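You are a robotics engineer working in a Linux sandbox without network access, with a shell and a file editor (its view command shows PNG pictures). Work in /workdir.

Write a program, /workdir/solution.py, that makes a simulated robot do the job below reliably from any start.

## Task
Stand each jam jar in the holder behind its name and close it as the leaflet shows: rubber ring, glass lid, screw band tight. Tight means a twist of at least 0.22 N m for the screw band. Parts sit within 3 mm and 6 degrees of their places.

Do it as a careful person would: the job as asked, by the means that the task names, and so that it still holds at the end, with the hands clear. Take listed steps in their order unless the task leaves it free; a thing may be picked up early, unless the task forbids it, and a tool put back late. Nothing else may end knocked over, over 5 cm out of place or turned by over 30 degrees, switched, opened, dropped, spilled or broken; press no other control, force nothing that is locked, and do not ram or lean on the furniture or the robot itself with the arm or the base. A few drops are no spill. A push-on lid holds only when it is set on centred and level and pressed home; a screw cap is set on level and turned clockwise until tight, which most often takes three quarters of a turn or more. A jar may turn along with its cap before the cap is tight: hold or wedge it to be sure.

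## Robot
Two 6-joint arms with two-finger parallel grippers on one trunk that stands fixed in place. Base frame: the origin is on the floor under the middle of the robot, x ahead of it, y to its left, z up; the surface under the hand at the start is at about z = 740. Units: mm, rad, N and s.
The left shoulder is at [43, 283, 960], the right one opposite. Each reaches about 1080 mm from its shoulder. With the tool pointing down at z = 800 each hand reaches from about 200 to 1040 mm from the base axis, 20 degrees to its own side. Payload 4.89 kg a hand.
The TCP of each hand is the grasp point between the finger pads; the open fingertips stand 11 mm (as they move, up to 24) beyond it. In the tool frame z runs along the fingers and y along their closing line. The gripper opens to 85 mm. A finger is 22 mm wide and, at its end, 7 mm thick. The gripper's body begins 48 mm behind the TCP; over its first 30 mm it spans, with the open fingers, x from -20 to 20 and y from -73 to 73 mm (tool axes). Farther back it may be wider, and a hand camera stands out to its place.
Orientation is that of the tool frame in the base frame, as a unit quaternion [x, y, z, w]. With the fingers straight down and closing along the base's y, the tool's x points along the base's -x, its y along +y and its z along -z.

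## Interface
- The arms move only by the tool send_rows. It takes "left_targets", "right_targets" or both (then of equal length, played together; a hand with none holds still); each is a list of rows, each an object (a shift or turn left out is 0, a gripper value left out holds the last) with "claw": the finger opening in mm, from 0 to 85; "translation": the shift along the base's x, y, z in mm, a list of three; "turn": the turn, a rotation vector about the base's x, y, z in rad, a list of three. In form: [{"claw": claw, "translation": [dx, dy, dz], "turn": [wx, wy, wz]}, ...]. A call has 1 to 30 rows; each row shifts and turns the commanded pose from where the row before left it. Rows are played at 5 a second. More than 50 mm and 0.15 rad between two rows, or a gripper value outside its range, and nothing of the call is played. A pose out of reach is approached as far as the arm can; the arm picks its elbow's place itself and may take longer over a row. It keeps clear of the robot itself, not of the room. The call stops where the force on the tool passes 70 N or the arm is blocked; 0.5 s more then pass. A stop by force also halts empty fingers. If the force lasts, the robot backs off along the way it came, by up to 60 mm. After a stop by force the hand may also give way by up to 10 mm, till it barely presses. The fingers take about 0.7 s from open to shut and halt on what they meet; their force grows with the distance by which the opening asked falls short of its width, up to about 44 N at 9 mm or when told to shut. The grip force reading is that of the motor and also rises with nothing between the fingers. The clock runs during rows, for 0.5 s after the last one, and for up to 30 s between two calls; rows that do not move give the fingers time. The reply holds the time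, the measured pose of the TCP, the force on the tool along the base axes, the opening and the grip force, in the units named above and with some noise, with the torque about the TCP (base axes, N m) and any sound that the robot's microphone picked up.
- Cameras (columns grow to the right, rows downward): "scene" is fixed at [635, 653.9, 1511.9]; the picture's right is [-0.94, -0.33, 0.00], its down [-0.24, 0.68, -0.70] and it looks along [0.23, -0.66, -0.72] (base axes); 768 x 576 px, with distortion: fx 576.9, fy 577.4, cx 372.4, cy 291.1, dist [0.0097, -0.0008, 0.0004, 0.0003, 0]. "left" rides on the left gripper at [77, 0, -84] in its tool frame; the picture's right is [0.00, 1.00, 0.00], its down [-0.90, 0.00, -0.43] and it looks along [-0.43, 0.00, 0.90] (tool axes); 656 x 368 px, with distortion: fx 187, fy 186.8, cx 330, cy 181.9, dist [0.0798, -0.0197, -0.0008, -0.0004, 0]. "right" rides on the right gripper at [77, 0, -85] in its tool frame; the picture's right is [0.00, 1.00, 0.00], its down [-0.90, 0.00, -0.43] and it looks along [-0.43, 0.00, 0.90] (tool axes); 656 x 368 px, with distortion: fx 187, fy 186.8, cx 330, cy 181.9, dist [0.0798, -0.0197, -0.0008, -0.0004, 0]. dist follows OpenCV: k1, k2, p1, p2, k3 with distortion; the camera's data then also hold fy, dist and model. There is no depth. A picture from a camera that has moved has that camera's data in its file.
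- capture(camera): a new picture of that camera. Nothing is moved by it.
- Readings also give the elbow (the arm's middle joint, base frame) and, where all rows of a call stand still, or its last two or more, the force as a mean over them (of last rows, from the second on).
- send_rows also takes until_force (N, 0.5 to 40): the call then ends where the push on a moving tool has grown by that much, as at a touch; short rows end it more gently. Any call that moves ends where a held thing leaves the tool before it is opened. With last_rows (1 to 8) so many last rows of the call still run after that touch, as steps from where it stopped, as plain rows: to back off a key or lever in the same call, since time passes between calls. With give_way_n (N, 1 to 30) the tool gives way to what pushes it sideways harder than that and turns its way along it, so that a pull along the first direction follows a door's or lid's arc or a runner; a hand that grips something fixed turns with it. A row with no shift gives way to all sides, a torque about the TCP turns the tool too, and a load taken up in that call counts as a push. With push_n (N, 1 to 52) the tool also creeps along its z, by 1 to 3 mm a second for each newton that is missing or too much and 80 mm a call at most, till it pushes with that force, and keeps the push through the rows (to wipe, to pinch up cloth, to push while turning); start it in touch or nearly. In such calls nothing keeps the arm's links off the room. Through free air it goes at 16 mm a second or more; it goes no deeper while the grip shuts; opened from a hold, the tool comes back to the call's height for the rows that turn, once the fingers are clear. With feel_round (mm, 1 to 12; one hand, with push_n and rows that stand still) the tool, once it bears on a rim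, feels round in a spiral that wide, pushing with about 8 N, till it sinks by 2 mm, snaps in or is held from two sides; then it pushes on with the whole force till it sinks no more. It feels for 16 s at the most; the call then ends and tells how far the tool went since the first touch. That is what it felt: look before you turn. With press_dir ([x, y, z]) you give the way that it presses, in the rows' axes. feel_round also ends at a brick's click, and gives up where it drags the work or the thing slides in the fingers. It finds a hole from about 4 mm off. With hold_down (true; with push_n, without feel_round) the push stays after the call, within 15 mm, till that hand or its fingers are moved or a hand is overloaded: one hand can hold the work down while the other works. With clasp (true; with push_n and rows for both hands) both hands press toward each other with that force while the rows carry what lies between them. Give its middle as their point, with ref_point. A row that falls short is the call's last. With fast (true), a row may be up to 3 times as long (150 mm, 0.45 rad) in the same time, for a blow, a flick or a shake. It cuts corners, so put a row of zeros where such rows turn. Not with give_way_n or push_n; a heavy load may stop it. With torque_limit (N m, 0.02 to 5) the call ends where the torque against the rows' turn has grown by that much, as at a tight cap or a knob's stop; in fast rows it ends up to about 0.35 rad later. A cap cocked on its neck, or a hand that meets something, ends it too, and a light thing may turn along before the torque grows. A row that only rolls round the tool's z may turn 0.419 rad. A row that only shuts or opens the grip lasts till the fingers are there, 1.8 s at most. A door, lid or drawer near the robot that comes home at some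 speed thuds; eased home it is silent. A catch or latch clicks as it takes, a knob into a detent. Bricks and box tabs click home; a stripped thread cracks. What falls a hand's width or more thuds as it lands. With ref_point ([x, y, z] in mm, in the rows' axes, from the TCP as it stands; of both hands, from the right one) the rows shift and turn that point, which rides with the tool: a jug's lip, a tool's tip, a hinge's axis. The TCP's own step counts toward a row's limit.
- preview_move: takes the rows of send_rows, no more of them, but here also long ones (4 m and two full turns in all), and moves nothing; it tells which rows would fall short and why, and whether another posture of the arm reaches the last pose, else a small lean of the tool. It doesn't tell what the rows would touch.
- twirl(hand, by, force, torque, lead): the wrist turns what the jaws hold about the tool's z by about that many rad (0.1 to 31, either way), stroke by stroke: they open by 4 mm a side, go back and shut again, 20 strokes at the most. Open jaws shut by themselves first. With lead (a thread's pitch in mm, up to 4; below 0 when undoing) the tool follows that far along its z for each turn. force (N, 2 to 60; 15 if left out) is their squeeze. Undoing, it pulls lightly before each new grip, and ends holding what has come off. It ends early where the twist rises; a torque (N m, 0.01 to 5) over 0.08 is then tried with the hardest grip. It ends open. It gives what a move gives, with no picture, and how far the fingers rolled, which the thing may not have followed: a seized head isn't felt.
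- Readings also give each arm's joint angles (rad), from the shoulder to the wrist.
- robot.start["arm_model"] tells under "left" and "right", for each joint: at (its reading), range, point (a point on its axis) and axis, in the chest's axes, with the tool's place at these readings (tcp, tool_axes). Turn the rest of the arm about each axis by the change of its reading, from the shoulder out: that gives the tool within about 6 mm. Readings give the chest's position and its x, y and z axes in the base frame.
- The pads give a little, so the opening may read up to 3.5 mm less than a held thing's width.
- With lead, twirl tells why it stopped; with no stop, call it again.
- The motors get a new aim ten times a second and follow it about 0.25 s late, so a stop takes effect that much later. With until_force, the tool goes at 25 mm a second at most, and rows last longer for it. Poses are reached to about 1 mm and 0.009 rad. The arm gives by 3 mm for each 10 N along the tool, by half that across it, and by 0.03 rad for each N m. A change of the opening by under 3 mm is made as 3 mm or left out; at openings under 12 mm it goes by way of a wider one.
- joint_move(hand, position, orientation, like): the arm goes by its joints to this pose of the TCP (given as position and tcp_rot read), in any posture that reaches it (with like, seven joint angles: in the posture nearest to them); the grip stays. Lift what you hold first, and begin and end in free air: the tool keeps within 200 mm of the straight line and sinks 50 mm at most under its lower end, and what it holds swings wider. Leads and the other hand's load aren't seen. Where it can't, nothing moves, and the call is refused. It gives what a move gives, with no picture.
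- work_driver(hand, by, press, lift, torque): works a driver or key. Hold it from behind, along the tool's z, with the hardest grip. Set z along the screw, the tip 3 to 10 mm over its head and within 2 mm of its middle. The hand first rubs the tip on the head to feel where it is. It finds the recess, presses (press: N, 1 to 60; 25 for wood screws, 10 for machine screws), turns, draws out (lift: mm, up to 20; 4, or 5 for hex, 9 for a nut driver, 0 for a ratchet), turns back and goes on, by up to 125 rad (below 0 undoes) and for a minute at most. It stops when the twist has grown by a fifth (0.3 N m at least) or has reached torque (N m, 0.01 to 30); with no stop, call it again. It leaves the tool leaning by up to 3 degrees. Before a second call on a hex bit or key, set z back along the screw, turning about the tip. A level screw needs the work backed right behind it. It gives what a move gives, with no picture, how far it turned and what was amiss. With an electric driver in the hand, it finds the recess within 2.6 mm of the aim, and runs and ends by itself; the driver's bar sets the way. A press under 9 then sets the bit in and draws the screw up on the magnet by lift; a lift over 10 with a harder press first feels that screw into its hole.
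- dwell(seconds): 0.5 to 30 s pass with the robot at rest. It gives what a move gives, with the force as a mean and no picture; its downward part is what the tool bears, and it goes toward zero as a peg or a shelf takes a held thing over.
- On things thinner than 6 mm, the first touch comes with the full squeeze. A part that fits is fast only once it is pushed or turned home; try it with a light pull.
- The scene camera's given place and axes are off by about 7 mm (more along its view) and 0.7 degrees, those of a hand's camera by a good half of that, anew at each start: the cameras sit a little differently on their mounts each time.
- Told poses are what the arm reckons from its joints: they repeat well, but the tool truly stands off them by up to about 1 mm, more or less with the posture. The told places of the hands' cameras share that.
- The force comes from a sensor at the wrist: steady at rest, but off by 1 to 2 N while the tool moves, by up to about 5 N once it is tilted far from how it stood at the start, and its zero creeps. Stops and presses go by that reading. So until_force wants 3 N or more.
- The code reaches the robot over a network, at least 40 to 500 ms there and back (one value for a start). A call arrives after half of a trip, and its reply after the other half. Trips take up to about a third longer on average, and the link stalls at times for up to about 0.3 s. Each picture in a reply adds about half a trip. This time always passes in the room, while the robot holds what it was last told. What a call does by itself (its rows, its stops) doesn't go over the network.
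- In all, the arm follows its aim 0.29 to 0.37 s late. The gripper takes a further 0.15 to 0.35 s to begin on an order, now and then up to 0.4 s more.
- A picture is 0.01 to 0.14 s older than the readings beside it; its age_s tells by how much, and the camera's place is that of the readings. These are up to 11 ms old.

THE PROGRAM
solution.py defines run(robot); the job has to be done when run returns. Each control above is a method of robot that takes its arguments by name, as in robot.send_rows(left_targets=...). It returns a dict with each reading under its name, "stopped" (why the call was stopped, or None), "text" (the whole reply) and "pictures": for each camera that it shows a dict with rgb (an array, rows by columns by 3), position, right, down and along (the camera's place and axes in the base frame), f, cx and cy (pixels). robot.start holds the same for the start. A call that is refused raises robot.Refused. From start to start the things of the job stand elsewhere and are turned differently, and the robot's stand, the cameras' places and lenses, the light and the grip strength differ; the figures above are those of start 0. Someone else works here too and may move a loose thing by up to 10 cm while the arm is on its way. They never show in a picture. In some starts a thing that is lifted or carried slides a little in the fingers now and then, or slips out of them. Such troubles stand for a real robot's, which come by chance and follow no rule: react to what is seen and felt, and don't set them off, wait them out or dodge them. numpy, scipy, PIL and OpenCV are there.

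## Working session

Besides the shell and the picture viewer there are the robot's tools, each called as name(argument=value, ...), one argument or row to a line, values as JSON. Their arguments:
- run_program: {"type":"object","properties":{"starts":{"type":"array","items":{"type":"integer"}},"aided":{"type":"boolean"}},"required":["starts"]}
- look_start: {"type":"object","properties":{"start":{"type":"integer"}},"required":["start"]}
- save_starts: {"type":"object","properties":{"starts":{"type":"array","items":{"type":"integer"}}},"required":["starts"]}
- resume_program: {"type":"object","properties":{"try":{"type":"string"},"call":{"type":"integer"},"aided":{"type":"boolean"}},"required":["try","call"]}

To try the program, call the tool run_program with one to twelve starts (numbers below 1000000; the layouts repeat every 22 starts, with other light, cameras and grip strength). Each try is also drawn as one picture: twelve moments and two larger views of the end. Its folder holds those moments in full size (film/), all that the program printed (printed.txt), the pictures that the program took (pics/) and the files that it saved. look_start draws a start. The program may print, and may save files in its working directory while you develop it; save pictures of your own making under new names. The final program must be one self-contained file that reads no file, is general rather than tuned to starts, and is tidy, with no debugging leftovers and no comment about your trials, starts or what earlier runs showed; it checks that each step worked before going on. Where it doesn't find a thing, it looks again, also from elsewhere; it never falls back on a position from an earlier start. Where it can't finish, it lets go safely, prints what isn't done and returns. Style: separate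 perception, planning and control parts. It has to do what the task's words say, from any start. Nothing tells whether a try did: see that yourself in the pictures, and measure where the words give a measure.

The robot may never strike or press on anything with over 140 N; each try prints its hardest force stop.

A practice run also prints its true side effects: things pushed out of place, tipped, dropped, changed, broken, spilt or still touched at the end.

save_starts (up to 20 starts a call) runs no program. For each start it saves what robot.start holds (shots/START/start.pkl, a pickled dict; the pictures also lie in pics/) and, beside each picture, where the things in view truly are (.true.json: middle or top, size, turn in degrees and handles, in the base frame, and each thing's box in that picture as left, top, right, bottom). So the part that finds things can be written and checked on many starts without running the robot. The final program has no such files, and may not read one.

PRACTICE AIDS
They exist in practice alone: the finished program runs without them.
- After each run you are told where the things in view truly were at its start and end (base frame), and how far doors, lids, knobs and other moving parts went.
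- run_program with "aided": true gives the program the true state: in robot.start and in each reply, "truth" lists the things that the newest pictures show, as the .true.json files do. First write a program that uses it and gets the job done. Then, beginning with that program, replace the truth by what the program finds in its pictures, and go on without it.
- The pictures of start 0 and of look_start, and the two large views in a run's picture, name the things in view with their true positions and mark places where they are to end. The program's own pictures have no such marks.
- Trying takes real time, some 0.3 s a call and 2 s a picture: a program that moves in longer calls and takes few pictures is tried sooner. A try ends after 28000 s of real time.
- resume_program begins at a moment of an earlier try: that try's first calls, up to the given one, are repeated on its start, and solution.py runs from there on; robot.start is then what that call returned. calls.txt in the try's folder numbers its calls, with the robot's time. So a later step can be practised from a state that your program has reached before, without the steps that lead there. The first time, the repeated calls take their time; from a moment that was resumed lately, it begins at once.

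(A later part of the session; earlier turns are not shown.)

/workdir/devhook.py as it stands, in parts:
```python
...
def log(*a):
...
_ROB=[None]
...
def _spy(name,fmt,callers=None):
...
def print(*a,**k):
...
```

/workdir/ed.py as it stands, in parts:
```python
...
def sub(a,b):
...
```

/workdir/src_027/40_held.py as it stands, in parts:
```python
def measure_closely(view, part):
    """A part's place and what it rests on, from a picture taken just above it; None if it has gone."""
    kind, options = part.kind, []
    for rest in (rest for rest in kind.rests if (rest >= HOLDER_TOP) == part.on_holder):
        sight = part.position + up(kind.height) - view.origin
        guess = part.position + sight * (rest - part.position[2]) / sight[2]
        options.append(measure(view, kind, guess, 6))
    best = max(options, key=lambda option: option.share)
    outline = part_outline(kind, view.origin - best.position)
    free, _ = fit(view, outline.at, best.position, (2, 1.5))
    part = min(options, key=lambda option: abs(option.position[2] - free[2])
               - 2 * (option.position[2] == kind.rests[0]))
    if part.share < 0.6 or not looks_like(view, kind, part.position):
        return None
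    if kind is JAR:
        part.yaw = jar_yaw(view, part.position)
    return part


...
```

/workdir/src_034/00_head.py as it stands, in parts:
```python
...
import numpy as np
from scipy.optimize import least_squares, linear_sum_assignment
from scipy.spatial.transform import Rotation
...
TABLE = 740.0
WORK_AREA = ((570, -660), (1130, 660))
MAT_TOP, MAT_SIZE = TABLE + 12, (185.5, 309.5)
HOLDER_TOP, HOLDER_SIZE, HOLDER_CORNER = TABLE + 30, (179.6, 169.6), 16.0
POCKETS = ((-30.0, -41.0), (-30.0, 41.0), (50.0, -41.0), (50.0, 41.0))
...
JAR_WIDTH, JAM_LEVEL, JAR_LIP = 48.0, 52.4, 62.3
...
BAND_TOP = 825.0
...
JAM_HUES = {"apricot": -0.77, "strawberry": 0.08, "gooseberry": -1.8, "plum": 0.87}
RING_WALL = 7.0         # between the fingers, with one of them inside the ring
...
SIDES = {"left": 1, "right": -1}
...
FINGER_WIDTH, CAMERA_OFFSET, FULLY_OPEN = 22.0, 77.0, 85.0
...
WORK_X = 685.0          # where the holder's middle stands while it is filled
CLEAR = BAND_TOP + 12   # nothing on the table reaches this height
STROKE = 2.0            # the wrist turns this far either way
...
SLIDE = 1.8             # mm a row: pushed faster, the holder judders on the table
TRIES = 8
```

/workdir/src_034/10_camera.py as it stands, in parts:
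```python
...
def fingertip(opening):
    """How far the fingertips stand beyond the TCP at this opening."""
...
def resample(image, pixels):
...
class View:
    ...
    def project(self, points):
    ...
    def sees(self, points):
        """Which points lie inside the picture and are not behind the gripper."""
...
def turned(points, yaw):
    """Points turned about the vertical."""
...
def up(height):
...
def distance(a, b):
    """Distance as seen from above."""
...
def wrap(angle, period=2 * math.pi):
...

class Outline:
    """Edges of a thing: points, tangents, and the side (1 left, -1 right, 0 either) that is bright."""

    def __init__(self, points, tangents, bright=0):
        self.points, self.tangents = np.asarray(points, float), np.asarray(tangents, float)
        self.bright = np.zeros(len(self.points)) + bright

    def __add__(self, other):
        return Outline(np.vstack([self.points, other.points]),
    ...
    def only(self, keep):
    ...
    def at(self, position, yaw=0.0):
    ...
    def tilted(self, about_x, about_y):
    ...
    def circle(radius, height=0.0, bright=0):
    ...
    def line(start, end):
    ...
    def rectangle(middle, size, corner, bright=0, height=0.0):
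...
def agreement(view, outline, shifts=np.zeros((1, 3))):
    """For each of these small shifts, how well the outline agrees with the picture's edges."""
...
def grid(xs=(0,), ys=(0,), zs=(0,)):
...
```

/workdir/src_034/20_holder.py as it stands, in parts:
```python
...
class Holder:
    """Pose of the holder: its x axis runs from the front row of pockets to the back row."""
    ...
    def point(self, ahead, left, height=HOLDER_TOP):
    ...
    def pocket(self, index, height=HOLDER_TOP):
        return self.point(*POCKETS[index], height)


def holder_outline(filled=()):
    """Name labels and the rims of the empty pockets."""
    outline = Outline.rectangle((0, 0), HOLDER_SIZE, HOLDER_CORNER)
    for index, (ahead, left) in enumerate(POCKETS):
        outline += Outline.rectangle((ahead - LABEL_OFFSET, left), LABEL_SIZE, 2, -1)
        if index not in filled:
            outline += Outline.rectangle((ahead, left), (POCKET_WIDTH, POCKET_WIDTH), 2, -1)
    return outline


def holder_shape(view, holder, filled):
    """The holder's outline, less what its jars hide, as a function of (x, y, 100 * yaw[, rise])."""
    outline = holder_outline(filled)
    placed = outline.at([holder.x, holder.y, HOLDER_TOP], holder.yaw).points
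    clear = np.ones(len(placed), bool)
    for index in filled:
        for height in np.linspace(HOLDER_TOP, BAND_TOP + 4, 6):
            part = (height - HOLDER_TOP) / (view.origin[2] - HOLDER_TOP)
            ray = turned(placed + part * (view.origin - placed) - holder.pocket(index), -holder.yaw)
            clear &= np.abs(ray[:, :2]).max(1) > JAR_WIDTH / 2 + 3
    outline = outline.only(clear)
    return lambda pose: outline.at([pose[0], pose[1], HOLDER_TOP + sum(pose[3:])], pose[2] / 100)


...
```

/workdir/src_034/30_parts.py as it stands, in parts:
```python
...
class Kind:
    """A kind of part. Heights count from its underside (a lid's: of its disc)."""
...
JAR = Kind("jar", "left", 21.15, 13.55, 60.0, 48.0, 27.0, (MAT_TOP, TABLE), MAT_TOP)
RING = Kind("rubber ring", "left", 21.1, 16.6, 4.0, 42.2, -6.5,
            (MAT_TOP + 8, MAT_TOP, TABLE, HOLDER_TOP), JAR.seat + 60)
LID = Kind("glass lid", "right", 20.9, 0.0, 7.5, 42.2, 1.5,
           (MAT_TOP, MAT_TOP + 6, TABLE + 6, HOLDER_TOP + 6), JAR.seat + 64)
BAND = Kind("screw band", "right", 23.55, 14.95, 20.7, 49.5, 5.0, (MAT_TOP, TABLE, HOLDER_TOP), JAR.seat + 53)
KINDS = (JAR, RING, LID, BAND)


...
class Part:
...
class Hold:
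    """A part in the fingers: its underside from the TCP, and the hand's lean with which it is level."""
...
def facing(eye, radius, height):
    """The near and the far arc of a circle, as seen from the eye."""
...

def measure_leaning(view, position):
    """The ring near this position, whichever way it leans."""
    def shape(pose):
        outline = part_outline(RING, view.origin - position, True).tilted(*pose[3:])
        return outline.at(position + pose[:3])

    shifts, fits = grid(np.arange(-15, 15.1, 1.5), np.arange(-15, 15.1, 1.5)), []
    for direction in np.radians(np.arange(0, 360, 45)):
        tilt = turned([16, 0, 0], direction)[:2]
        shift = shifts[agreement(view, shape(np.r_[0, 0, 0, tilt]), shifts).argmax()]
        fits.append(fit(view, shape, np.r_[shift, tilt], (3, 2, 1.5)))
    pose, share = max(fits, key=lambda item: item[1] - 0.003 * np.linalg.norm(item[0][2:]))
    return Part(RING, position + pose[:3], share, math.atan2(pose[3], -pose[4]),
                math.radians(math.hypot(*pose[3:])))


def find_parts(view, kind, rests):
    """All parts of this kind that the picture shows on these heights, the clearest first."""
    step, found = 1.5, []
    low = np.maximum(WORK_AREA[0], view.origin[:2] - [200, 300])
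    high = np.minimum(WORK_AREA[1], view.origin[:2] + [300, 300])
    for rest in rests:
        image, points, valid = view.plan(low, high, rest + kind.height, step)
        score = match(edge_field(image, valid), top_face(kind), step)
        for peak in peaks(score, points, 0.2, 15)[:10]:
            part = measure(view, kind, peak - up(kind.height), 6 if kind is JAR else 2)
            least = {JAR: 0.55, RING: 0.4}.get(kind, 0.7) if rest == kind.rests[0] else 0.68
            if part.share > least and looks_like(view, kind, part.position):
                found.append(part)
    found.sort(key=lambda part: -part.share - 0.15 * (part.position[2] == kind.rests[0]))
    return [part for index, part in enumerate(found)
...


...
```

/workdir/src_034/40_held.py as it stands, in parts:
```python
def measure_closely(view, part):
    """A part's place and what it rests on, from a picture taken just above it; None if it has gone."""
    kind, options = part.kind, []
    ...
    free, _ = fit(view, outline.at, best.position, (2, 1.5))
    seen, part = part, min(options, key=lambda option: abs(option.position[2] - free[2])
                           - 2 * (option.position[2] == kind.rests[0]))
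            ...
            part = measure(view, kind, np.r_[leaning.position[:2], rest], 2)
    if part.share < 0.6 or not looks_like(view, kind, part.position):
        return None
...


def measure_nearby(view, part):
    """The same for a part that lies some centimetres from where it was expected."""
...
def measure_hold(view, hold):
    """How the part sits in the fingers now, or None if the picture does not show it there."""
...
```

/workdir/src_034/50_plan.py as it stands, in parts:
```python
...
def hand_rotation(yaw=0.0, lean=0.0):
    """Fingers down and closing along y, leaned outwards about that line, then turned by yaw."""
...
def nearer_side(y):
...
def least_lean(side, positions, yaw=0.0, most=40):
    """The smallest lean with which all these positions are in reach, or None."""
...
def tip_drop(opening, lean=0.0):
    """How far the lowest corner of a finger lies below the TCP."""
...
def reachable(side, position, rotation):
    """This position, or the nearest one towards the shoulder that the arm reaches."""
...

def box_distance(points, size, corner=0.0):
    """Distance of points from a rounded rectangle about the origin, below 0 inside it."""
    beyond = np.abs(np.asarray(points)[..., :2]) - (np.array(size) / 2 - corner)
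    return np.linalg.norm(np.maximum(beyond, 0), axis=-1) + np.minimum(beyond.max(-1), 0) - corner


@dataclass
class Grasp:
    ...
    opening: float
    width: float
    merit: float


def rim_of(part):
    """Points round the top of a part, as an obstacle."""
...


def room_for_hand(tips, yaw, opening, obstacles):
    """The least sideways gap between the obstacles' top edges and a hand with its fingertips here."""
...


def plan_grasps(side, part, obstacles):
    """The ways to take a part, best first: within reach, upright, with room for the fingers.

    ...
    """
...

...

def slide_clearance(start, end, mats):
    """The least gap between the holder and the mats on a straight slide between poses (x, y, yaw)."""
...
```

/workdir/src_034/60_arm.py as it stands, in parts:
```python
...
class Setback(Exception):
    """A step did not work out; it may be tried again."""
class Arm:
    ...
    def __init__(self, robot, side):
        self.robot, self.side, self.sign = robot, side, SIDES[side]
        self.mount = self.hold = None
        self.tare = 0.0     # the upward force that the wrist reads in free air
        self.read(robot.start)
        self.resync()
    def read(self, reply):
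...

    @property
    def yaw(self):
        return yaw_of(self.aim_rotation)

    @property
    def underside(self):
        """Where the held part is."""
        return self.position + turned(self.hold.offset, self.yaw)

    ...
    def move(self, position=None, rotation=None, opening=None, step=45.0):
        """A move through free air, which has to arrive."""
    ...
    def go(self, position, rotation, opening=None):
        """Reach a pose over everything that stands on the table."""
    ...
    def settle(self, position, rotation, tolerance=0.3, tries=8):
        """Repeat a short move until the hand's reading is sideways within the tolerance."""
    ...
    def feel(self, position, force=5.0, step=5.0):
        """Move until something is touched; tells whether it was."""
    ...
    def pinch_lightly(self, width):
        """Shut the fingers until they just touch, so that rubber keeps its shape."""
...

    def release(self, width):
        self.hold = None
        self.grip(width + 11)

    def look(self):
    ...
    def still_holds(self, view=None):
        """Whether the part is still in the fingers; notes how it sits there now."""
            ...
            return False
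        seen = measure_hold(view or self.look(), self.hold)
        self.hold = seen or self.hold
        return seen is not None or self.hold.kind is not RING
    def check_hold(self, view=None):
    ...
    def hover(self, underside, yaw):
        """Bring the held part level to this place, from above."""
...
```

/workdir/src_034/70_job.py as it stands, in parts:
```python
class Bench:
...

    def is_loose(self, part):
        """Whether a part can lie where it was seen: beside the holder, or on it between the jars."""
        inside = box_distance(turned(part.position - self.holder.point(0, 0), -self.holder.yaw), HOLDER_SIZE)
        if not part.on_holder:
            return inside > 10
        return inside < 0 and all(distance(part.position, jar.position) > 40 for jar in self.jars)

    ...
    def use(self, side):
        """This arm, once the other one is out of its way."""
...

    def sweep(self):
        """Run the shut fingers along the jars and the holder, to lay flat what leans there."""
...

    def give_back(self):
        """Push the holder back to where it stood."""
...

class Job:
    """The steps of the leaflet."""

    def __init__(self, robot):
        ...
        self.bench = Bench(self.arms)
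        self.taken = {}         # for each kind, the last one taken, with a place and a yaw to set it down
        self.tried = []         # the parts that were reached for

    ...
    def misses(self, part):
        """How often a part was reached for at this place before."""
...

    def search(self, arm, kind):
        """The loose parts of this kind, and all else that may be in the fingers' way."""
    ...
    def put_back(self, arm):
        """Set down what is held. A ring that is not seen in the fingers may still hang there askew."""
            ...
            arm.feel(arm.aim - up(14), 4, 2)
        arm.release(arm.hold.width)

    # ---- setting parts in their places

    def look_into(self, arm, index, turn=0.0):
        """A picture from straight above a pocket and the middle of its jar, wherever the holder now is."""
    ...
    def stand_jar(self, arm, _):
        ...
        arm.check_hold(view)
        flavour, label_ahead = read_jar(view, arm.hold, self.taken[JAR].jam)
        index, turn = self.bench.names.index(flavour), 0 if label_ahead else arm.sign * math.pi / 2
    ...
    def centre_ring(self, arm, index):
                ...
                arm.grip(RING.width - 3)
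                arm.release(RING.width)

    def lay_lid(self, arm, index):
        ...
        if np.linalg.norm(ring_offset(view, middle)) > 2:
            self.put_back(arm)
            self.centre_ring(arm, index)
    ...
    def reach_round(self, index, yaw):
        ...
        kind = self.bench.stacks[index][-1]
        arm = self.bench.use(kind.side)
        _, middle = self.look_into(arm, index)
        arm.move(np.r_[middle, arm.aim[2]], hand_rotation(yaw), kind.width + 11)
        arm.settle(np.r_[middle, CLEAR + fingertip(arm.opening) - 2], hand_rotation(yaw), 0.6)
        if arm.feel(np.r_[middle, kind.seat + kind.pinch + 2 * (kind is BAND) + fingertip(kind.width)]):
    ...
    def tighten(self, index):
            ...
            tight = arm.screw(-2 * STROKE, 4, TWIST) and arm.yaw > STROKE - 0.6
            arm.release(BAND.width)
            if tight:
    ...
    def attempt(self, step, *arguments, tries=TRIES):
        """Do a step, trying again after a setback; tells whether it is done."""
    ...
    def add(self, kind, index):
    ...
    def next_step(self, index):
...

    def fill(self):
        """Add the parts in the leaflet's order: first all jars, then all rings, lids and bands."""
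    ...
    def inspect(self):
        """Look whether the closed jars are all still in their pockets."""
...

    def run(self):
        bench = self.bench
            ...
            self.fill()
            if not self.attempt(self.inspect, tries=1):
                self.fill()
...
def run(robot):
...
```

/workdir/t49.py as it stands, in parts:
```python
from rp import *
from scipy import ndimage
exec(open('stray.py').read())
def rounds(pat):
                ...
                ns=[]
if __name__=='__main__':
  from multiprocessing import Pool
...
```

```bash
cd /workdir; cat > src/45_fallen.py <<'EOF'


def gather(views, masks, holder, filled, area, step):
    """The cells of a volume over this area, and for each the mean of the masks that show it.

    Near pictures count more. Cells within the holder, where nothing can lie, are -1.
    """
    z, x, y = np.meshgrid(np.arange(TABLE + 2, TABLE + 72, step),
                          *(np.arange(low, high, step) for low, high in zip(*area)), indexing="ij")
    cells = np.stack([x, y, z], -1)
    marks = np.array([resample(mask, view.project(cells)) for view, mask in zip(views, masks)])
    lit = marks.sum(0) > 0.8
    points = cells[lit]
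    weights = np.array([view.sees(points) * ~hidden(view.origin, points, holder, filled, -2)
                        / np.maximum(((points - view.origin) ** 2).sum(1) / 300 ** 2, 1) for view in views])
    volume = np.zeros(lit.shape, np.float32)
    volume[lit] = (weights * marks[:, lit]).sum(0) / (weights.sum(0) + 0.5)
    volume[(z < HOLDER_TOP - 2) & (holder.gap(cells) < -3)] = -1
    return cells, volume


def tints(view):
    """The logs of red and of blue over green, pixel by pixel."""
    logs = np.log(cv2.GaussianBlur(view.rgb, (0, 0), 0.7) + 10)
    return logs[..., 0] - logs[..., 1], logs[..., 2] - logs[..., 1]


def thin_line_brush(view):
    width = 2 * round(1000 / (view.origin[2] - HOLDER_TOP)) + 5
    return np.ones((width, width), np.uint8)


def rubber_mask(view):
    """The thin red lines in a picture."""
    red, _ = tints(view)
    ridge = cv2.morphologyEx(red, cv2.MORPH_TOPHAT, thin_line_brush(view))
    return np.clip(np.minimum(ridge - 0.15, red - 0.2) / 0.25, 0, 1)


def jam_mask(view, flavours):
    """The patches in a picture that have the colour of one of these jams."""
    red, blue = tints(view)
    hues = np.array([JAM_HUES[flavour] for flavour in flavours])
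    near = np.abs(wrap(np.arctan2(blue, red)[..., None] - hues)).min(-1) < 0.5
    mask = near & (np.hypot(red, blue) > 0.25) & (view.rgb.max(-1) > 35)
    return (mask * (rubber_mask(view) < 0.5)).astype(np.float32)


def find_stray_rings(views, holder, filled, area=WORK_AREA, step=4.0):
    """Rings in this area, however they lean, the clearest first."""
    cells, volume = gather(views, [rubber_mask(view) for view in views], holder, filled, area, step)
    border = math.ceil(RING.radius / step)
    near = np.argwhere(ndimage.uniform_filter(np.maximum(volume, 0), 2 * border + 1) > 0.01)
    padded = np.pad(volume, border, constant_values=-0.2)
    strides = np.array(padded.strides) // padded.itemsize
    middles = (near + border) @ strides

    def mean_on(radius, yaw, slope):
        points = Outline.circle(radius).tilted(0, -math.degrees(slope)).at(up(0), yaw).points[::3]
        offsets = np.round(points[:, [2, 0, 1]] / step).astype(int) @ strides
        return padded.ravel()[middles + offsets[:, None]].mean(0)

    scores, poses = np.zeros(len(near)), np.zeros((len(near), 2))
    for slope in np.linspace(0, math.pi / 2, round(24 / step) + 1):
        for yaw in np.linspace(0, 2 * math.pi, 1 + int(96 / step * math.sin(slope)), endpoint=False):
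            score = mean_on((RING.radius + RING.hole) / 2, yaw, slope) - np.maximum(mean_on(8, yaw, slope), 0)
            poses[score > scores] = yaw, slope
            scores = np.maximum(scores, score)
    rings, places = [], cells[tuple(near.T)]
    while scores.max(initial=0) > 0.15 and len(rings) < 4:
        best = scores.argmax()
        rings.append(Part(RING, places[best] - up(RING.height / 2), scores[best], *poses[best]))
        scores[np.linalg.norm(places - places[best], axis=1) < 30] = 0
    return rings


def find_fallen_jar(views, holder, filled, flavours):
    """The place of a jar with one of these jams, however it lies, or None."""
    cells, volume = gather(views, [jam_mask(view, flavours) for view in views], holder, filled, WORK_AREA, 4.0)
    score = ndimage.uniform_filter(volume, 11, mode="constant")
    best = np.unravel_index(score.argmax(), score.shape)
    return cells[best] - up(FALLEN.height / 2) if score[best] > 0.2 else None


def fallen_outline():
    """The edges of a jar on its side, as seen from above; its mouth points along x."""
    outline = facing(np.array([-200.0, 0, 0]), JAR.radius, JAR.height)[0]
    for height in (3.5, 44):
        outline += Outline.line((-23, -17, height), (-23, 17, height))
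    for side in (-1, 1):
        outline += Outline.line((-18, 23 * side, 5), (-18, 23 * side, 42))
        outline += Outline.line((0, 21 * side, 50), (0, 21 * side, 60))
    return outline.at(up(-JAR_LIP / 2)).tilted(0, 90).at(up(FALLEN.height / 2))


def measure_fallen(view, position):
    """The jar that lies on its side near this position; its yaw is the direction of its mouth."""
    outline, steps = fallen_outline(), np.arange(-16, 16.1, 2)
    shifts, yaws = grid(steps, steps), np.radians(np.arange(-180, 180, 5))
    scores = np.array([agreement(view, outline.at(position, yaw), shifts) for yaw in yaws])
    turn, shift = np.unravel_index(scores.argmax(), scores.shape)
    return Part(FALLEN, position + shifts[shift], scores.max(), yaws[turn])
EOF
cat > e2.py <<'EOF'
from ed import sub
import re
sub('from scipy.optimize','from scipy import ndimage\nfrom scipy.optimize')
sub('TRIES = 8','TRIES = 10')
# geometry helpers move up to perception
BD='''def box_distance(points, size, corner=0.0):
    """Distance of points from a rounded rectangle about the origin, below 0 inside it."""
    beyond = np.abs(np.asarray(points)[..., :2]) - (np.array(size) / 2 - corner)
    return np.linalg.norm(np.maximum(beyond, 0), axis=-1) + np.minimum(beyond.max(-1), 0) - corner


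'''
sub(BD,'')
sub('class Outline:',BD+'class Outline:')
sub('''        return self.point(*POCKETS[index], height)
''','''        return self.point(*POCKETS[index], height)

    def gap(self, points):
        """How far points lie beside the holder, as seen from above."""
        return box_distance(turned(points - self.point(0, 0), -self.yaw), HOLDER_SIZE, HOLDER_CORNER)


def hidden(eye, points, holder, filled, margin):
    """Which points the holder and its jars, grown by a margin, hide from an eye."""
    def passing(height):
        part = np.maximum(height - points[:, 2:], 0) / (eye[2] - points[:, 2:])
        return points + part * (eye - points)

    behind = (points[:, 2] < HOLDER_TOP - 2) & (holder.gap(passing(HOLDER_TOP)) < margin)
    for index, height in itertools.product(filled, np.linspace(HOLDER_TOP, BAND_TOP + 4 * margin - 8, 6)):
        ray = turned(passing(height) - holder.pocket(index), -holder.yaw)
        behind |= box_distance(ray, (JAR_WIDTH, JAR_WIDTH)) < margin
    return behind
''')
sub('''    clear = np.ones(len(placed), bool)
    for index in filled:
        for height in np.linspace(HOLDER_TOP, BAND_TOP + 4, 6):
            part = (height - HOLDER_TOP) / (view.origin[2] - HOLDER_TOP)
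            ray = turned(placed + part * (view.origin - placed) - holder.pocket(index), -holder.yaw)
            clear &= np.abs(ray[:, :2]).max(1) > JAR_WIDTH / 2 + 3
    outline = outline.only(clear)
''','''    outline = outline.only(~hidden(view.origin, placed, holder, filled, 3))
''')
sub('''KINDS = (JAR, RING, LID, BAND)
''','''FALLEN = Kind("fallen jar", "left", 31.0, 0.0, 48.0, 48.0, 14.0, (TABLE,), 0.0)
KINDS = (JAR, RING, LID, BAND)
''')
s=open('src/30_parts.py').read()
a=s.index('def measure_leaning');b=s.index('def find_parts');s=s[:a]+s[b:]
a=s.index('    seen, part = part, min(');b=s.index('    if part.share < 0.6 or not looks_like')
s=s[:a]+'''    part = min(options, key=lambda option: abs(option.position[2] - free[2])
               - 2 * (option.position[2] == kind.rests[0]))
'''+s[b:]
open('src/30_parts.py','w').write(s)

s=open('src/50_plan.py').read()
a=s.index('def plan_grasps');b=s.index('def slide_clearance')
s=s[:a]+'''def plan_grasps(side, part, obstacles, most_lean=25):
    """The ways to take a part, best first: within reach, upright, with room for the fingers.

    A ring that is off its peg leaves no room for the fingers below it, and is taken by its wall,
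    where that is highest.
    """
    kind, grasps, usual = part.kind, [], part.position[2] == part.kind.rests[0] and not part.slope
    yaws = wrap(part.yaw + np.radians(range(0, 360, 90 if kind in (JAR, FALLEN) else 15)))
    pinch, by_wall = kind.pinch if usual else max(kind.pinch, -0.4), kind is RING and not usual
    if by_wall:
        width, ways = RING_WALL, [(-kind.hole, 24), (kind.hole, 24)]
    else:
        width, ways = kind.width, [(0, 2 * kind.radius + 20)] if kind is FALLEN else [(0, kind.width + 14), (0, kind.width + 8)]
    for yaw, (aside, opening) in itertools.product(yaws[np.abs(yaws) < STROKE + 0.3], ways):
        rise = aside * math.sin(part.slope) * math.sin(part.yaw - yaw)
        tips = part.position[2] + pinch + rise
        tcp = np.r_[part.position[:2], tips + fingertip(width)] + turned([0, aside, 0], yaw)
        lean = least_lean(side, [tcp, tcp + up(CLEAR - min(tips, part.position[2]))], yaw, most_lean)
        if lean is None:
            continue
        room = room_for_hand(np.r_[tcp[:2], tips], yaw, opening, obstacles)
        tcp[2] = tips + tip_drop(width, lean)
        if by_wall:
            ahead = fingertip(width) * math.sin(lean) - min(30 * lean, 9)
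        else:
            ahead = (tcp[2] - part.position[2] - kind.height * 0.6) * math.tan(lean)
        merit = min(room, 8) + 0.3 * (opening - width) - 20 * lean - abs(yaw) + 3 * rise
        grasps.append(Grasp(tcp - turned([ahead, 0, 0], yaw), yaw, lean, opening, width, room, merit))
    return sorted(grasps, key=lambda grasp: -grasp.merit)


def plan_nudges(side, ring, obstacles, axis):
    """Lanes (start, end, rotation) on which the shut fingers push a steep ring over or off its prop.

    The best come first: with room for the hand, well below the ring's top, downhill, and away from
    the table's edge.
    """
    half, lanes = RING.radius * math.sin(ring.slope), []
    levels = [top + 3 for top in (TABLE, MAT_TOP, HOLDER_TOP) if -half - 6 < top - ring.position[2] < half]
    for heading, across in itertools.product(axis + np.radians(range(0, 360, 15)), (0, math.pi / 2)):
        yaw, uphill = wrap(heading + across, math.pi), math.cos(heading - ring.yaw)
        back = RING.radius * math.sqrt(1 - (uphill * math.sin(ring.slope)) ** 2) + FINGER_WIDTH / 2 + 6
        ends = ring.position + turned([[-back, 0, 0], [20, 0, 0]], heading)
        lean = least_lean(side, [np.r_[end[:2], CLEAR + 27] for end in ends], yaw)
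        for tips, aside in itertools.product(levels if lean is not None else (), range(-9, 10, 3)):
            lane = np.linspace(*ends, 5) + turned([0, aside, tips - ring.position[2]], heading)
            room = min(room_for_hand(point, yaw, 8, obstacles) for point in lane)
            merit = (4 * min(room, 3) + min(ring.position[2] + half - tips, 12) - 5 * uphill
                     + 3 * math.cos(heading) - 0.2 * abs(aside) - 10 * lean)
            lane += turned([-fingertip(0) * math.sin(lean), 0, tip_drop(0, lean)], yaw)
            lanes.append((merit, heading, (lane[0], lane[-1], hand_rotation(yaw, lean))))
    lanes.sort(key=lambda item: -item[0])
    chosen = []
    for _, heading, lane in lanes:
        if all(abs(wrap(heading - other)) > 1 for other, _ in chosen):
            chosen.append((heading, lane))
    return [lane for _, lane in chosen[:2]]


'''+s[b:]
s=s.replace('''    width: float
    merit: float''','''    width: float
    room: float
    merit: float''')
open('src/50_plan.py','w').write(s)

sub('''        self.mount = self.hold = None
''','''        self.mount = self.hold = None
        self.taken = {}     # for each kind, the last one taken, with a place and a yaw to set it down
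''')
sub('''    def release(self, width):
        self.hold = None
        self.grip(width + 11)
''','''    def release(self):
        width, self.hold = max(self.opening, self.hold.width if self.hold else 0), None
        self.grip(width + 11)
''')
sub('''        seen = measure_hold(view or self.look(), self.hold)
''','''        seen = measure_hold(view or self.look(), self.hold) if self.hold.kind in KINDS else None
''')
s=open('src/60_arm.py').read().rstrip('\n')+'''

    def take(self, part, grasp):
        """Pick up a part from just above it."""
        kind, rotation = part.kind, hand_rotation(grasp.yaw, grasp.lean)
        lightly = kind is RING and grasp.width == RING.width
        top = part.position[2] + kind.height + math.sin(part.slope) * kind.radius
        over = np.r_[grasp.position[:2], top + 8 + tip_drop(grasp.width, grasp.lean)]
        self.move(np.r_[over[:2], max(self.aim[2] - 15 * (not part.on_holder), over[2])], rotation, grasp.opening)
        if self.aim[2] > over[2] + 15 and self.feel(over, 7):
            raise Setback(f"the fingers met something above a {kind.name}")
        self.settle(over, rotation, 0.6)
        if self.feel(grasp.position, 7) and self.position[2] > grasp.position[2] + (8 if kind is FALLEN else 2):
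            raise Setback(f"the fingers met something beside a {kind.name}")
        if lightly:
            self.pinch_lightly(grasp.width)
        else:
            self.grip(max(grasp.width - 8, 0))
        if not grasp.width - 3.5 < self.opening < (JAR_LIP if kind is FALLEN else grasp.width) + 3.5:
            raise Setback(f"the fingers did not close on a {kind.name}")
        offset = turned(part.position - self.position, -grasp.yaw)
        offset[1] *= grasp.width < kind.width
        self.hold, self.taken[kind] = Hold(kind, offset, grasp.lean, grasp.width), replace(part, yaw=grasp.yaw)
        self.move(self.aim + up(24), step=4.0 if lightly else 12.0)

    def put_down(self, place=None):
        """Set down what is held, by default where it came from.

        A ring that is not seen in the fingers may still hang there askew.
        """
        kind, held = self.hold.kind, self.still_holds()
        place = self.taken[kind] = place or self.taken[kind]
        if held or kind is RING:
            self.rise()
            above = np.r_[place.position[:2], self.aim[2]] - turned([*self.hold.offset[:2], 0], place.yaw)
            short = reachable(self.side, above, hand_rotation(place.yaw, self.hold.lean)) - above
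            self.hover(place.position + short + up(14), place.yaw)
        if held:
            self.feel(self.aim - up(14 if kind is RING else 30), 4, 2)
        self.release()

'''
open('src/60_arm.py','w').write(s)

s=open('src/70_job.py').read()
a=s.index('    def sweep(self)');b=s.index('    def give_back');s=s[:a]+s[b:]
s=s.replace('''        inside = box_distance(turned(part.position - self.holder.point(0, 0), -self.holder.yaw), HOLDER_SIZE)
        if not part.on_holder:
            return inside > 10
        return inside < 0 and''','''        gap = self.holder.gap(part.position)
        if not part.on_holder:
            return gap > 10
        return gap < 0 and''')
s=s.replace('''    @property
    def edges(self):
        """Points round the tops of the holder and the mats."""
        rim = Outline.rectangle((0, 0), HOLDER_SIZE, 6).at(self.holder.point(0, 0), self.holder.yaw)
        return [rim.points] + [Outline.rectangle((0, 0), MAT_SIZE, 6).at([x, y, MAT_TOP], yaw).points
                               for x, y, yaw in self.mats]

''','')
s=s.replace('''    def is_loose(self, part):''','''    def obstacles(self, parts=()):
        """Points round the tops of the holder, its jars, the mats and these parts."""
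        rims = [Outline.rectangle((0, 0), HOLDER_SIZE, 6).at(self.holder.point(0, 0), self.holder.yaw)]
        rims += [Outline.rectangle((0, 0), MAT_SIZE, 6).at([x, y, MAT_TOP], yaw) for x, y, yaw in self.mats]
        rims += [Outline.circle(0.55 * part.kind.width, part.kind.height).at(part.position)
                 for part in [*self.jars, *parts]]
        return np.vstack([rim.points for rim in rims])

    def is_loose(self, part):''')
s=s.replace('''class Job:
''','''class Rescue:
    """Puts a jar or a ring that has fallen on the free table, the right way up."""

    def __init__(self, bench):
        self.bench = bench
        self.rounds = 0

    def survey(self):
        """Pictures of the whole table."""
        views = []
        for side, sign in SIDES.items():
            arm = self.bench.use(side)
            for x, y in ((700, 130), (940, 130), (940, 400), (700, 400)):
                arm.go(reachable(side, [x, sign * y, 950], hand_rotation()), hand_rotation(), FULLY_OPEN)
                views.append(arm.look())
        return views

    def look_round(self, arm, point):
        """The ring near this point, from pictures taken on all sides of it, or None."""
        bench, views = self.bench, []
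        for turn, ahead in ((-1, 0), (0, 0), (0, CAMERA_OFFSET), (0, CAMERA_OFFSET + 55), (1, 0)):
            rotation = hand_rotation(bench.holder.yaw + turn * math.pi / 2)
            station = np.r_[point[:2], CLEAR + 15] + turned([ahead, 0, 0], bench.holder.yaw)
            arm.go(reachable(arm.side, station, rotation), rotation, FULLY_OPEN)
            views.append(arm.look())
        rings = find_stray_rings(views, bench.holder, bench.filled, (point[:2] - 50, point[:2] + 50), 2.0)
        return rings[0] if rings and rings[0].share > 0.4 else None

    def ring(self, views):
        """Take a ring that lies nearly flat to the free table; push a steeper one over."""
        bench = self.bench
        self.rounds += 1
        for guess in find_stray_rings(views + self.survey(), bench.holder, bench.filled):
            arm = bench.use(nearer_side(guess.position[1]))
            ring = self.look_round(arm, guess.position)
            if ring is None:
                continue
            if ring.slope < 0.2:
                ring.slope, ring.position[2] = 0.0, min(RING.rests, key=lambda z: abs(z - ring.position[2]))
            grasps = plan_grasps(arm.side, ring, bench.obstacles(), 40) if ring.slope < 0.6 else []
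            if grasps and (not ring.slope or (grasps[0].room > 2 and self.rounds % 2)):
                arm.take(ring, grasps[0])
                place = np.array([WORK_X - 10, bench.holder.y + arm.sign * 175, TABLE])
                return arm.put_down(Part(RING, place, yaw=arm.yaw / 2))
            lanes = plan_nudges(arm.side, ring, bench.obstacles(), bench.holder.yaw)
            for start, end, rotation in lanes[self.rounds % 3 == 0:]:
                arm.go(np.r_[start[:2], CLEAR + 27], rotation, 0)
                if not arm.feel(start):
                    arm.feel(end, 6, SLIDE)
                    arm.feel(arm.aim + (start - arm.aim) / 4)
                    return arm.rise()

    def jar(self, views):
        """Lay a fallen jar on the free table with its mouth to the left, and turn it up from there."""
        bench, spot = self.bench, np.array([WORK_X - 20, 330, TABLE])
        missing = [name for name, stack in zip(bench.names, bench.stacks) if not stack]
        position = find_fallen_jar(views + self.survey(), bench.holder, bench.filled, missing)
        arm = bench.use(FALLEN.side)
        for _ in range(0 if position is None else 5):
            station = np.r_[position[0] + CAMERA_OFFSET, position[1], CLEAR + 15]
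            arm.go(reachable(arm.side, station, hand_rotation()), hand_rotation(), FULLY_OPEN)
            view = arm.look()
            if position is spot and measure_nearby(view, Part(JAR, spot)):
                return
            jar = measure_fallen(view, position)
            turn = wrap(math.pi / 2 - jar.yaw)
            if position is spot and abs(turn) < 0.3:
                return self.turn_up(arm, jar)
            grasps = plan_grasps(arm.side, jar, bench.obstacles())
            if not grasps:
                raise Setback("a fallen jar is out of reach")
            arm.take(jar, grasps[0])
            arm.put_down(Part(FALLEN, spot, yaw=np.clip(wrap(arm.yaw + turn), -STROKE, STROKE)))
            position = spot

    @staticmethod
    def turn_up(arm, jar):
        """Grip a lying jar with the hand leaning towards its mouth, and lean the hand over the other way."""
        lean, along, above = math.radians(-55), 36.0, 10.0
        grip = jar.position + turned([along - JAR_LIP / 2, 0, JAR_WIDTH / 2 + above], jar.yaw)
        arm.move(np.r_[grip[:2], arm.aim[2]], hand_rotation(jar.yaw), JAR.width + 20)
        arm.move(grip + up(60), hand_rotation(jar.yaw, lean))
        if arm.feel(grip, 7):
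            raise Setback("the fingers met something beside a fallen jar")
        arm.grip(JAR.width - 8)
        if abs(arm.opening - JAR.width) > 3.5:
            raise Setback("the fingers did not close on a fallen jar")
        arm.hold = Hold(FALLEN, np.array([above, 0, -along]), lean + math.pi / 2, JAR.width)
        arm.taken[FALLEN] = jar
        arm.move(grip + up(45), step=12.0)
        arm.put_down()


class Job:
''')
s=s.replace('''        self.taken = {}         # for each kind, the last one taken, with a place and a yaw to set it down
''','''        self.rescue = Rescue(self.bench)
''')
a=s.index('    def search(self, arm, kind)');b=s.index('    # ---- setting parts')
s=s[:a]+'''    def search(self, kind):
        """The loose parts of this kind, and other parts that may be in the fingers' way."""
        arm, views = self.bench.use(kind.side), []
        stations = [(x, arm.sign * y) for x, y in ((900, 270), (760, 270), (880, 440), (760, 60), (700, -120))]
        stations.insert(2, self.bench.holder.point(10, 0)[:2] + [CAMERA_OFFSET, 0])
        for x, y in stations:
            arm.go(reachable(arm.side, [x, y, 950], hand_rotation()), hand_rotation(), FULLY_OPEN)
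            views.append(arm.look())
            parts = [part for part in find_parts(views[-1], kind, kind.rests)
                     if self.bench.is_loose(part) and self.misses(part) < (2 if part.share < 0.7 else 5)]
            if parts:
                return parts, find_parts(views[-1], BAND, BAND.rests[:1]) if kind is LID else []
        views += self.inspect(arm.side)
        if kind in (JAR, RING):
            (self.rescue.jar if kind is JAR else self.rescue.ring)(views)
        raise Setback(f"no {kind.name} lay ready to be taken")

    def fetch(self, kind):
        """Pick up the part of this kind that is easiest to take; returns the arm that holds it."""
        parts, others = self.search(kind)

        def side_for(part):
            return nearer_side(part.position[1] + 100 * SIDES[kind.side])

        def grasps_for(part):
            around = [other for other in parts + others if distance(other.position, part.position) > 20]
            return plan_grasps(arm.side if arm else side_for(part), part, self.bench.obstacles(around))

        arm = None
        part = max(parts, key=lambda part: max([grasp.merit for grasp in grasps_for(part)], default=-99)
                   + 20 * part.share - 8 * self.misses(part))
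        arm, earlier = self.bench.use(side_for(part)), self.misses(part)
        self.tried.append(part)
        yaw = (0.0, 0.8, -0.8)[earlier % 3]
        station = part.position + turned([CAMERA_OFFSET * part.on_holder, 0, kind.height + 53], yaw)
        if any(distance(station, jar.position) < 130 for jar in self.bench.jars):
            station[2] = max(station[2], CLEAR + arm.overhang)
        arm.go(reachable(arm.side, station, hand_rotation(yaw)), hand_rotation(yaw), FULLY_OPEN)
        view = arm.look()
        part = measure_closely(view, part) or measure_nearby(view, part)
        grasps = grasps_for(part) if part else []
        if not grasps:
            raise Setback(f"a {kind.name} cannot be taken where it was seen")
        arm.take(part, grasps[earlier % len(grasps)])
        arm.check_hold()
        return arm

'''+s[b:]
s=s.replace('self.put_back(arm)','arm.put_down()').replace('arm.release(arm.hold.width)','arm.release()').replace('arm.release(RING.width)','arm.release()').replace('arm.release(BAND.width)','arm.release()')
s=s.replace('self.taken[JAR].jam','arm.taken[JAR].jam')
s=s.replace('''        arm = self.bench.use(kind.side)
        if not arm.hold:
            self.fetch(arm, kind)
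''','''        if any(arm.hold for arm in self.arms.values()):
            raise Setback("a hand is not free")
        arm = self.fetch(kind)
''')
a=s.index('    def fill(self)');b=s.index('    def run(self)')
s=s[:a]+'''    def inspect(self, side):
        """Look whether all parts are still in their pockets; returns the pictures."""
        return [self.look_into(self.bench.use(side), index)[0] for index in self.bench.filled]

    def fill(self):
        """Add the parts in the leaflet's order: first all jars, then all rings, lids and bands."""
        setbacks, inspected = Counter(), set()
        while due := [(len(stack), index) for index, stack in enumerate(self.bench.stacks)
                      if index not in self.bench.tight and setbacks[len(stack), index] < TRIES]:
            level, index = max(due) if max(due)[0] == len(KINDS) else min(due)
            if level < len(KINDS) and level not in inspected:
                inspected.add(level)
                self.attempt(self.inspect, KINDS[level].side, tries=2)
            else:
                setbacks[level, index] += not self.attempt(*self.next_step(index), tries=1)

'''+s[b:]
s=s.replace('self.attempt(self.inspect, tries=1)','self.attempt(self.inspect, BAND.side, tries=1)')
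open('src/70_job.py','w').write(s)
s=open('src/50_plan.py').read()
a=s.index('def rim_of');b=s.index('def room_for_hand');open('src/50_plan.py','w').write(s[:a]+s[b:])
EOF
python3 e2.py; cat >> devhook.py <<'EOF'
def _tr(name): return [(t['centre'],t['tilt'],t['yaw']) for t in (_ROB[0].truth or []) if name in t['name'] and 'board' not in t['name'] and t['centre'][2]<810 and (name!='jam jar' or t['tilt']>3)]
_spy('find_stray_rings',lambda r,*a:' | '.join(f"{p.position+up(2)} {p.share:.2f} y{math.degrees(p.yaw):.0f} s{math.degrees(p.slope):.0f}" for p in r)+f" true {_tr('rubber')}")
_spy('find_fallen_jar',lambda r,*a:f"{r} true {_tr('jam jar')}")
_spy('measure_fallen',lambda p,*a:f"{p.position+up(24)} {p.share:.2f} y{math.degrees(p.yaw):.0f} true {_tr('jam jar')}")
EOF
./build.sh devhook.py
cat > t50.py <<'EOF'
from t49 import *
exec(open('src/45_fallen.py').read())
def scene(views):
    T={}
    for v in views:
        for t in v.truth or []: T[t['name'],tuple(t['centre'])]=t
    h=[t for t in T.values() if 'holder' in t['name']][-1];H=Holder(*h['centre'][:2],math.radians(h['yaw']+90))
    filled=[i for i in range(4) if any('jam jar' in t['name'] and distance(t['centre'],H.pocket(i))<8 for t in T.values())]
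    return T,H,filled
def job(a):
    d,ns=a;views=[P(d,n) for n in ns];T,H,filled=scene(views)
    t0=time.time();out=find_stray_rings(views,H,filled)
    return f"{d} {ns[0]} {time.time()-t0:.0f}s true {[(t['centre'],t['tilt']) for t in T.values() if 'rubber' in t['name'] and t['centre'][2]<810]}\n     "+' | '.join(f"{p.share:.2f} {p.position+up(2)} {math.degrees(p.yaw):.0f} {math.degrees(p.slope):.0f}" for p in out)
if __name__=='__main__':
  from multiprocessing import Pool
  with Pool(2) as p:
    for r in p.imap(job,[a for pat in sys.argv[1:] for a in rounds(pat)]): print(r.replace('.0,',',').replace('.0]',']'))
EOF
python3 t50.py '033_start[058]' '033_start17' '034_start10[02]'
```

```text
arity self.bench.tight.add(index) 1636
attr part.sum 277
unused find_stray_rings
unused find_fallen_jar
unused measure_fallen
033_start0 308 2s true [([745, 2, 786], 133), ([709, -47, 791], 94)]
     0.80 [746.   0. 786.] 106 45 | 0.41 [714.   8. 790.] 86 90 | 0.34 [710. -48. 790.] 0 90 | 0.30 [746.  28. 802.] 150 30
033_start0 438 2s true [([790, 91, 761], 90)]
     0.69 [790.  92. 762.] 0 90 | 0.25 [706.  28. 786.] 17 60 | 0.25 [790.  68. 790.] 187 90 | 0.25 [686.   4. 786.] 154 60
033_start5 382 1s true [([704, -55, 788], 124), ([714, -62, 789], 118), ([769, 59, 789], 60)]
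     0.48 [702. -56. 786.] 17 60 | 0.43 [770.  60. 786.] 223 60 | 0.31 [710.  28. 786.] 0 60 | 0.28 [726. -36. 794.] 135 75
033_start5 452 2s true [([697, -67, 790], 103), ([723, -65, 790], 104), ([816, 120, 761], 90)]
     0.46 [726. -68. 790.] 45 75 | 0.33 [814. 116. 762.] 346 90 | 0.32 [702.  32. 790.] 187 90 | 0.29 [710. -36. 790.] 14 90
033_start5 561 2s true [([722, -75, 790], 90), ([740, -72, 790], 90)]
     0.38 [730. -60. 798.] 254 45 | 0.34 [702.  32. 790.] 187 90 | 0.30 [742. -84. 766.] 90 30 | 0.29 [762. -60. 790.] 154 60
033_start8 344 2s true [([704, -17, 787], 134), ([760, 12, 787], 133), ([798, 54, 760], 109)]
     0.82 [762.  12. 786.] 254 45 | 0.62 [702. -16. 786.] 343 60 | 0.47 [730.  -4. 794.] 120 75 | 0.33 [782.  36. 778.] 154 60
033_start8 523 2s true [([797, 43, 758], 55)]
     0.28 [798.  64. 786.] 144 90 | 0.27 [782.  20. 766.] 346 90 | 0.26 [810.  48. 762.] 43 90 | 0.25 [718.  56. 778.] 330 30
033_start17 347 2s true [([767, -32, 785], 138), ([794, 53, 759], 121), ([831, 70, 751], 154), ([805, -29, 758], 54)]
     0.86 [830.  72. 750.] 60 30 | 0.79 [766. -32. 786.] 275 45 | 0.37 [798.  76. 762.] 120 60 | 0.35 [794. -44. 762.] 169 45
033_start17 430 2s true [([792, 53, 759], 119), ([831, 71, 751], 154), ([803, -26, 759], 60)]
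     0.89 [830.  72. 750.] 60 30 | 0.38 [786.  48. 758.] 29 90 | 0.38 [818.  44. 750.] 210 30 | 0.36 [798.  76. 758.] 120 60
033_start17 521 2s true [([793, 54, 759], 120), ([831, 71, 751], 154)]
     0.89 [830.  72. 750.] 60 30 | 0.37 [798.  76. 758.] 120 60 | 0.35 [818.  44. 750.] 210 30 | 0.33 [786.  48. 758.] 14 90
034_start100 308 8s true [([656, -36, 790], 77)]
     0.45 [658. -36. 790.] 331 90 | 0.28 [710.  32. 782.] 0 45 | 0.27 [670.  -8. 790.] 346 90 | 0.25 [642. -64. 790.] 346 90
034_start102 413 3s true [([1020, -131, 761], 90)]
     0.29 [698.  36. 786.] 189 60 | 0.25 [790. 572. 790.] 0 75 | 0.25 [ 998. -132.  778.] 270 75 | 0.24 [1026. -148.  754.] 21 45
034_start102 521 3s true [([1020, -131, 761], 90)]
     0.29 [698.  36. 786.] 189 60 | 0.25 [ 998. -132.  778.] 270 75 | 0.24 [1026. -148.  754.] 21 45 | 0.23 [730.  52. 782.] 0 45
034_start102 629 2s true [([1020, -131, 761], 90)]
     0.28 [698.  32. 786.] 189 60 | 0.25 [802. 564. 770.] 257 60 | 0.24 [1026. -148.  754.] 21 45 | 0.24 [ 990. -112.  766.] 225 75Traceback (most recent call last):
  File "/workdir/e2.py", line 50, in <module>
    a=s.index('    seen, part = part, min(');b=s.index('    if part.share < 0.6 or not looks_like')
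ValueError: substring not found
```

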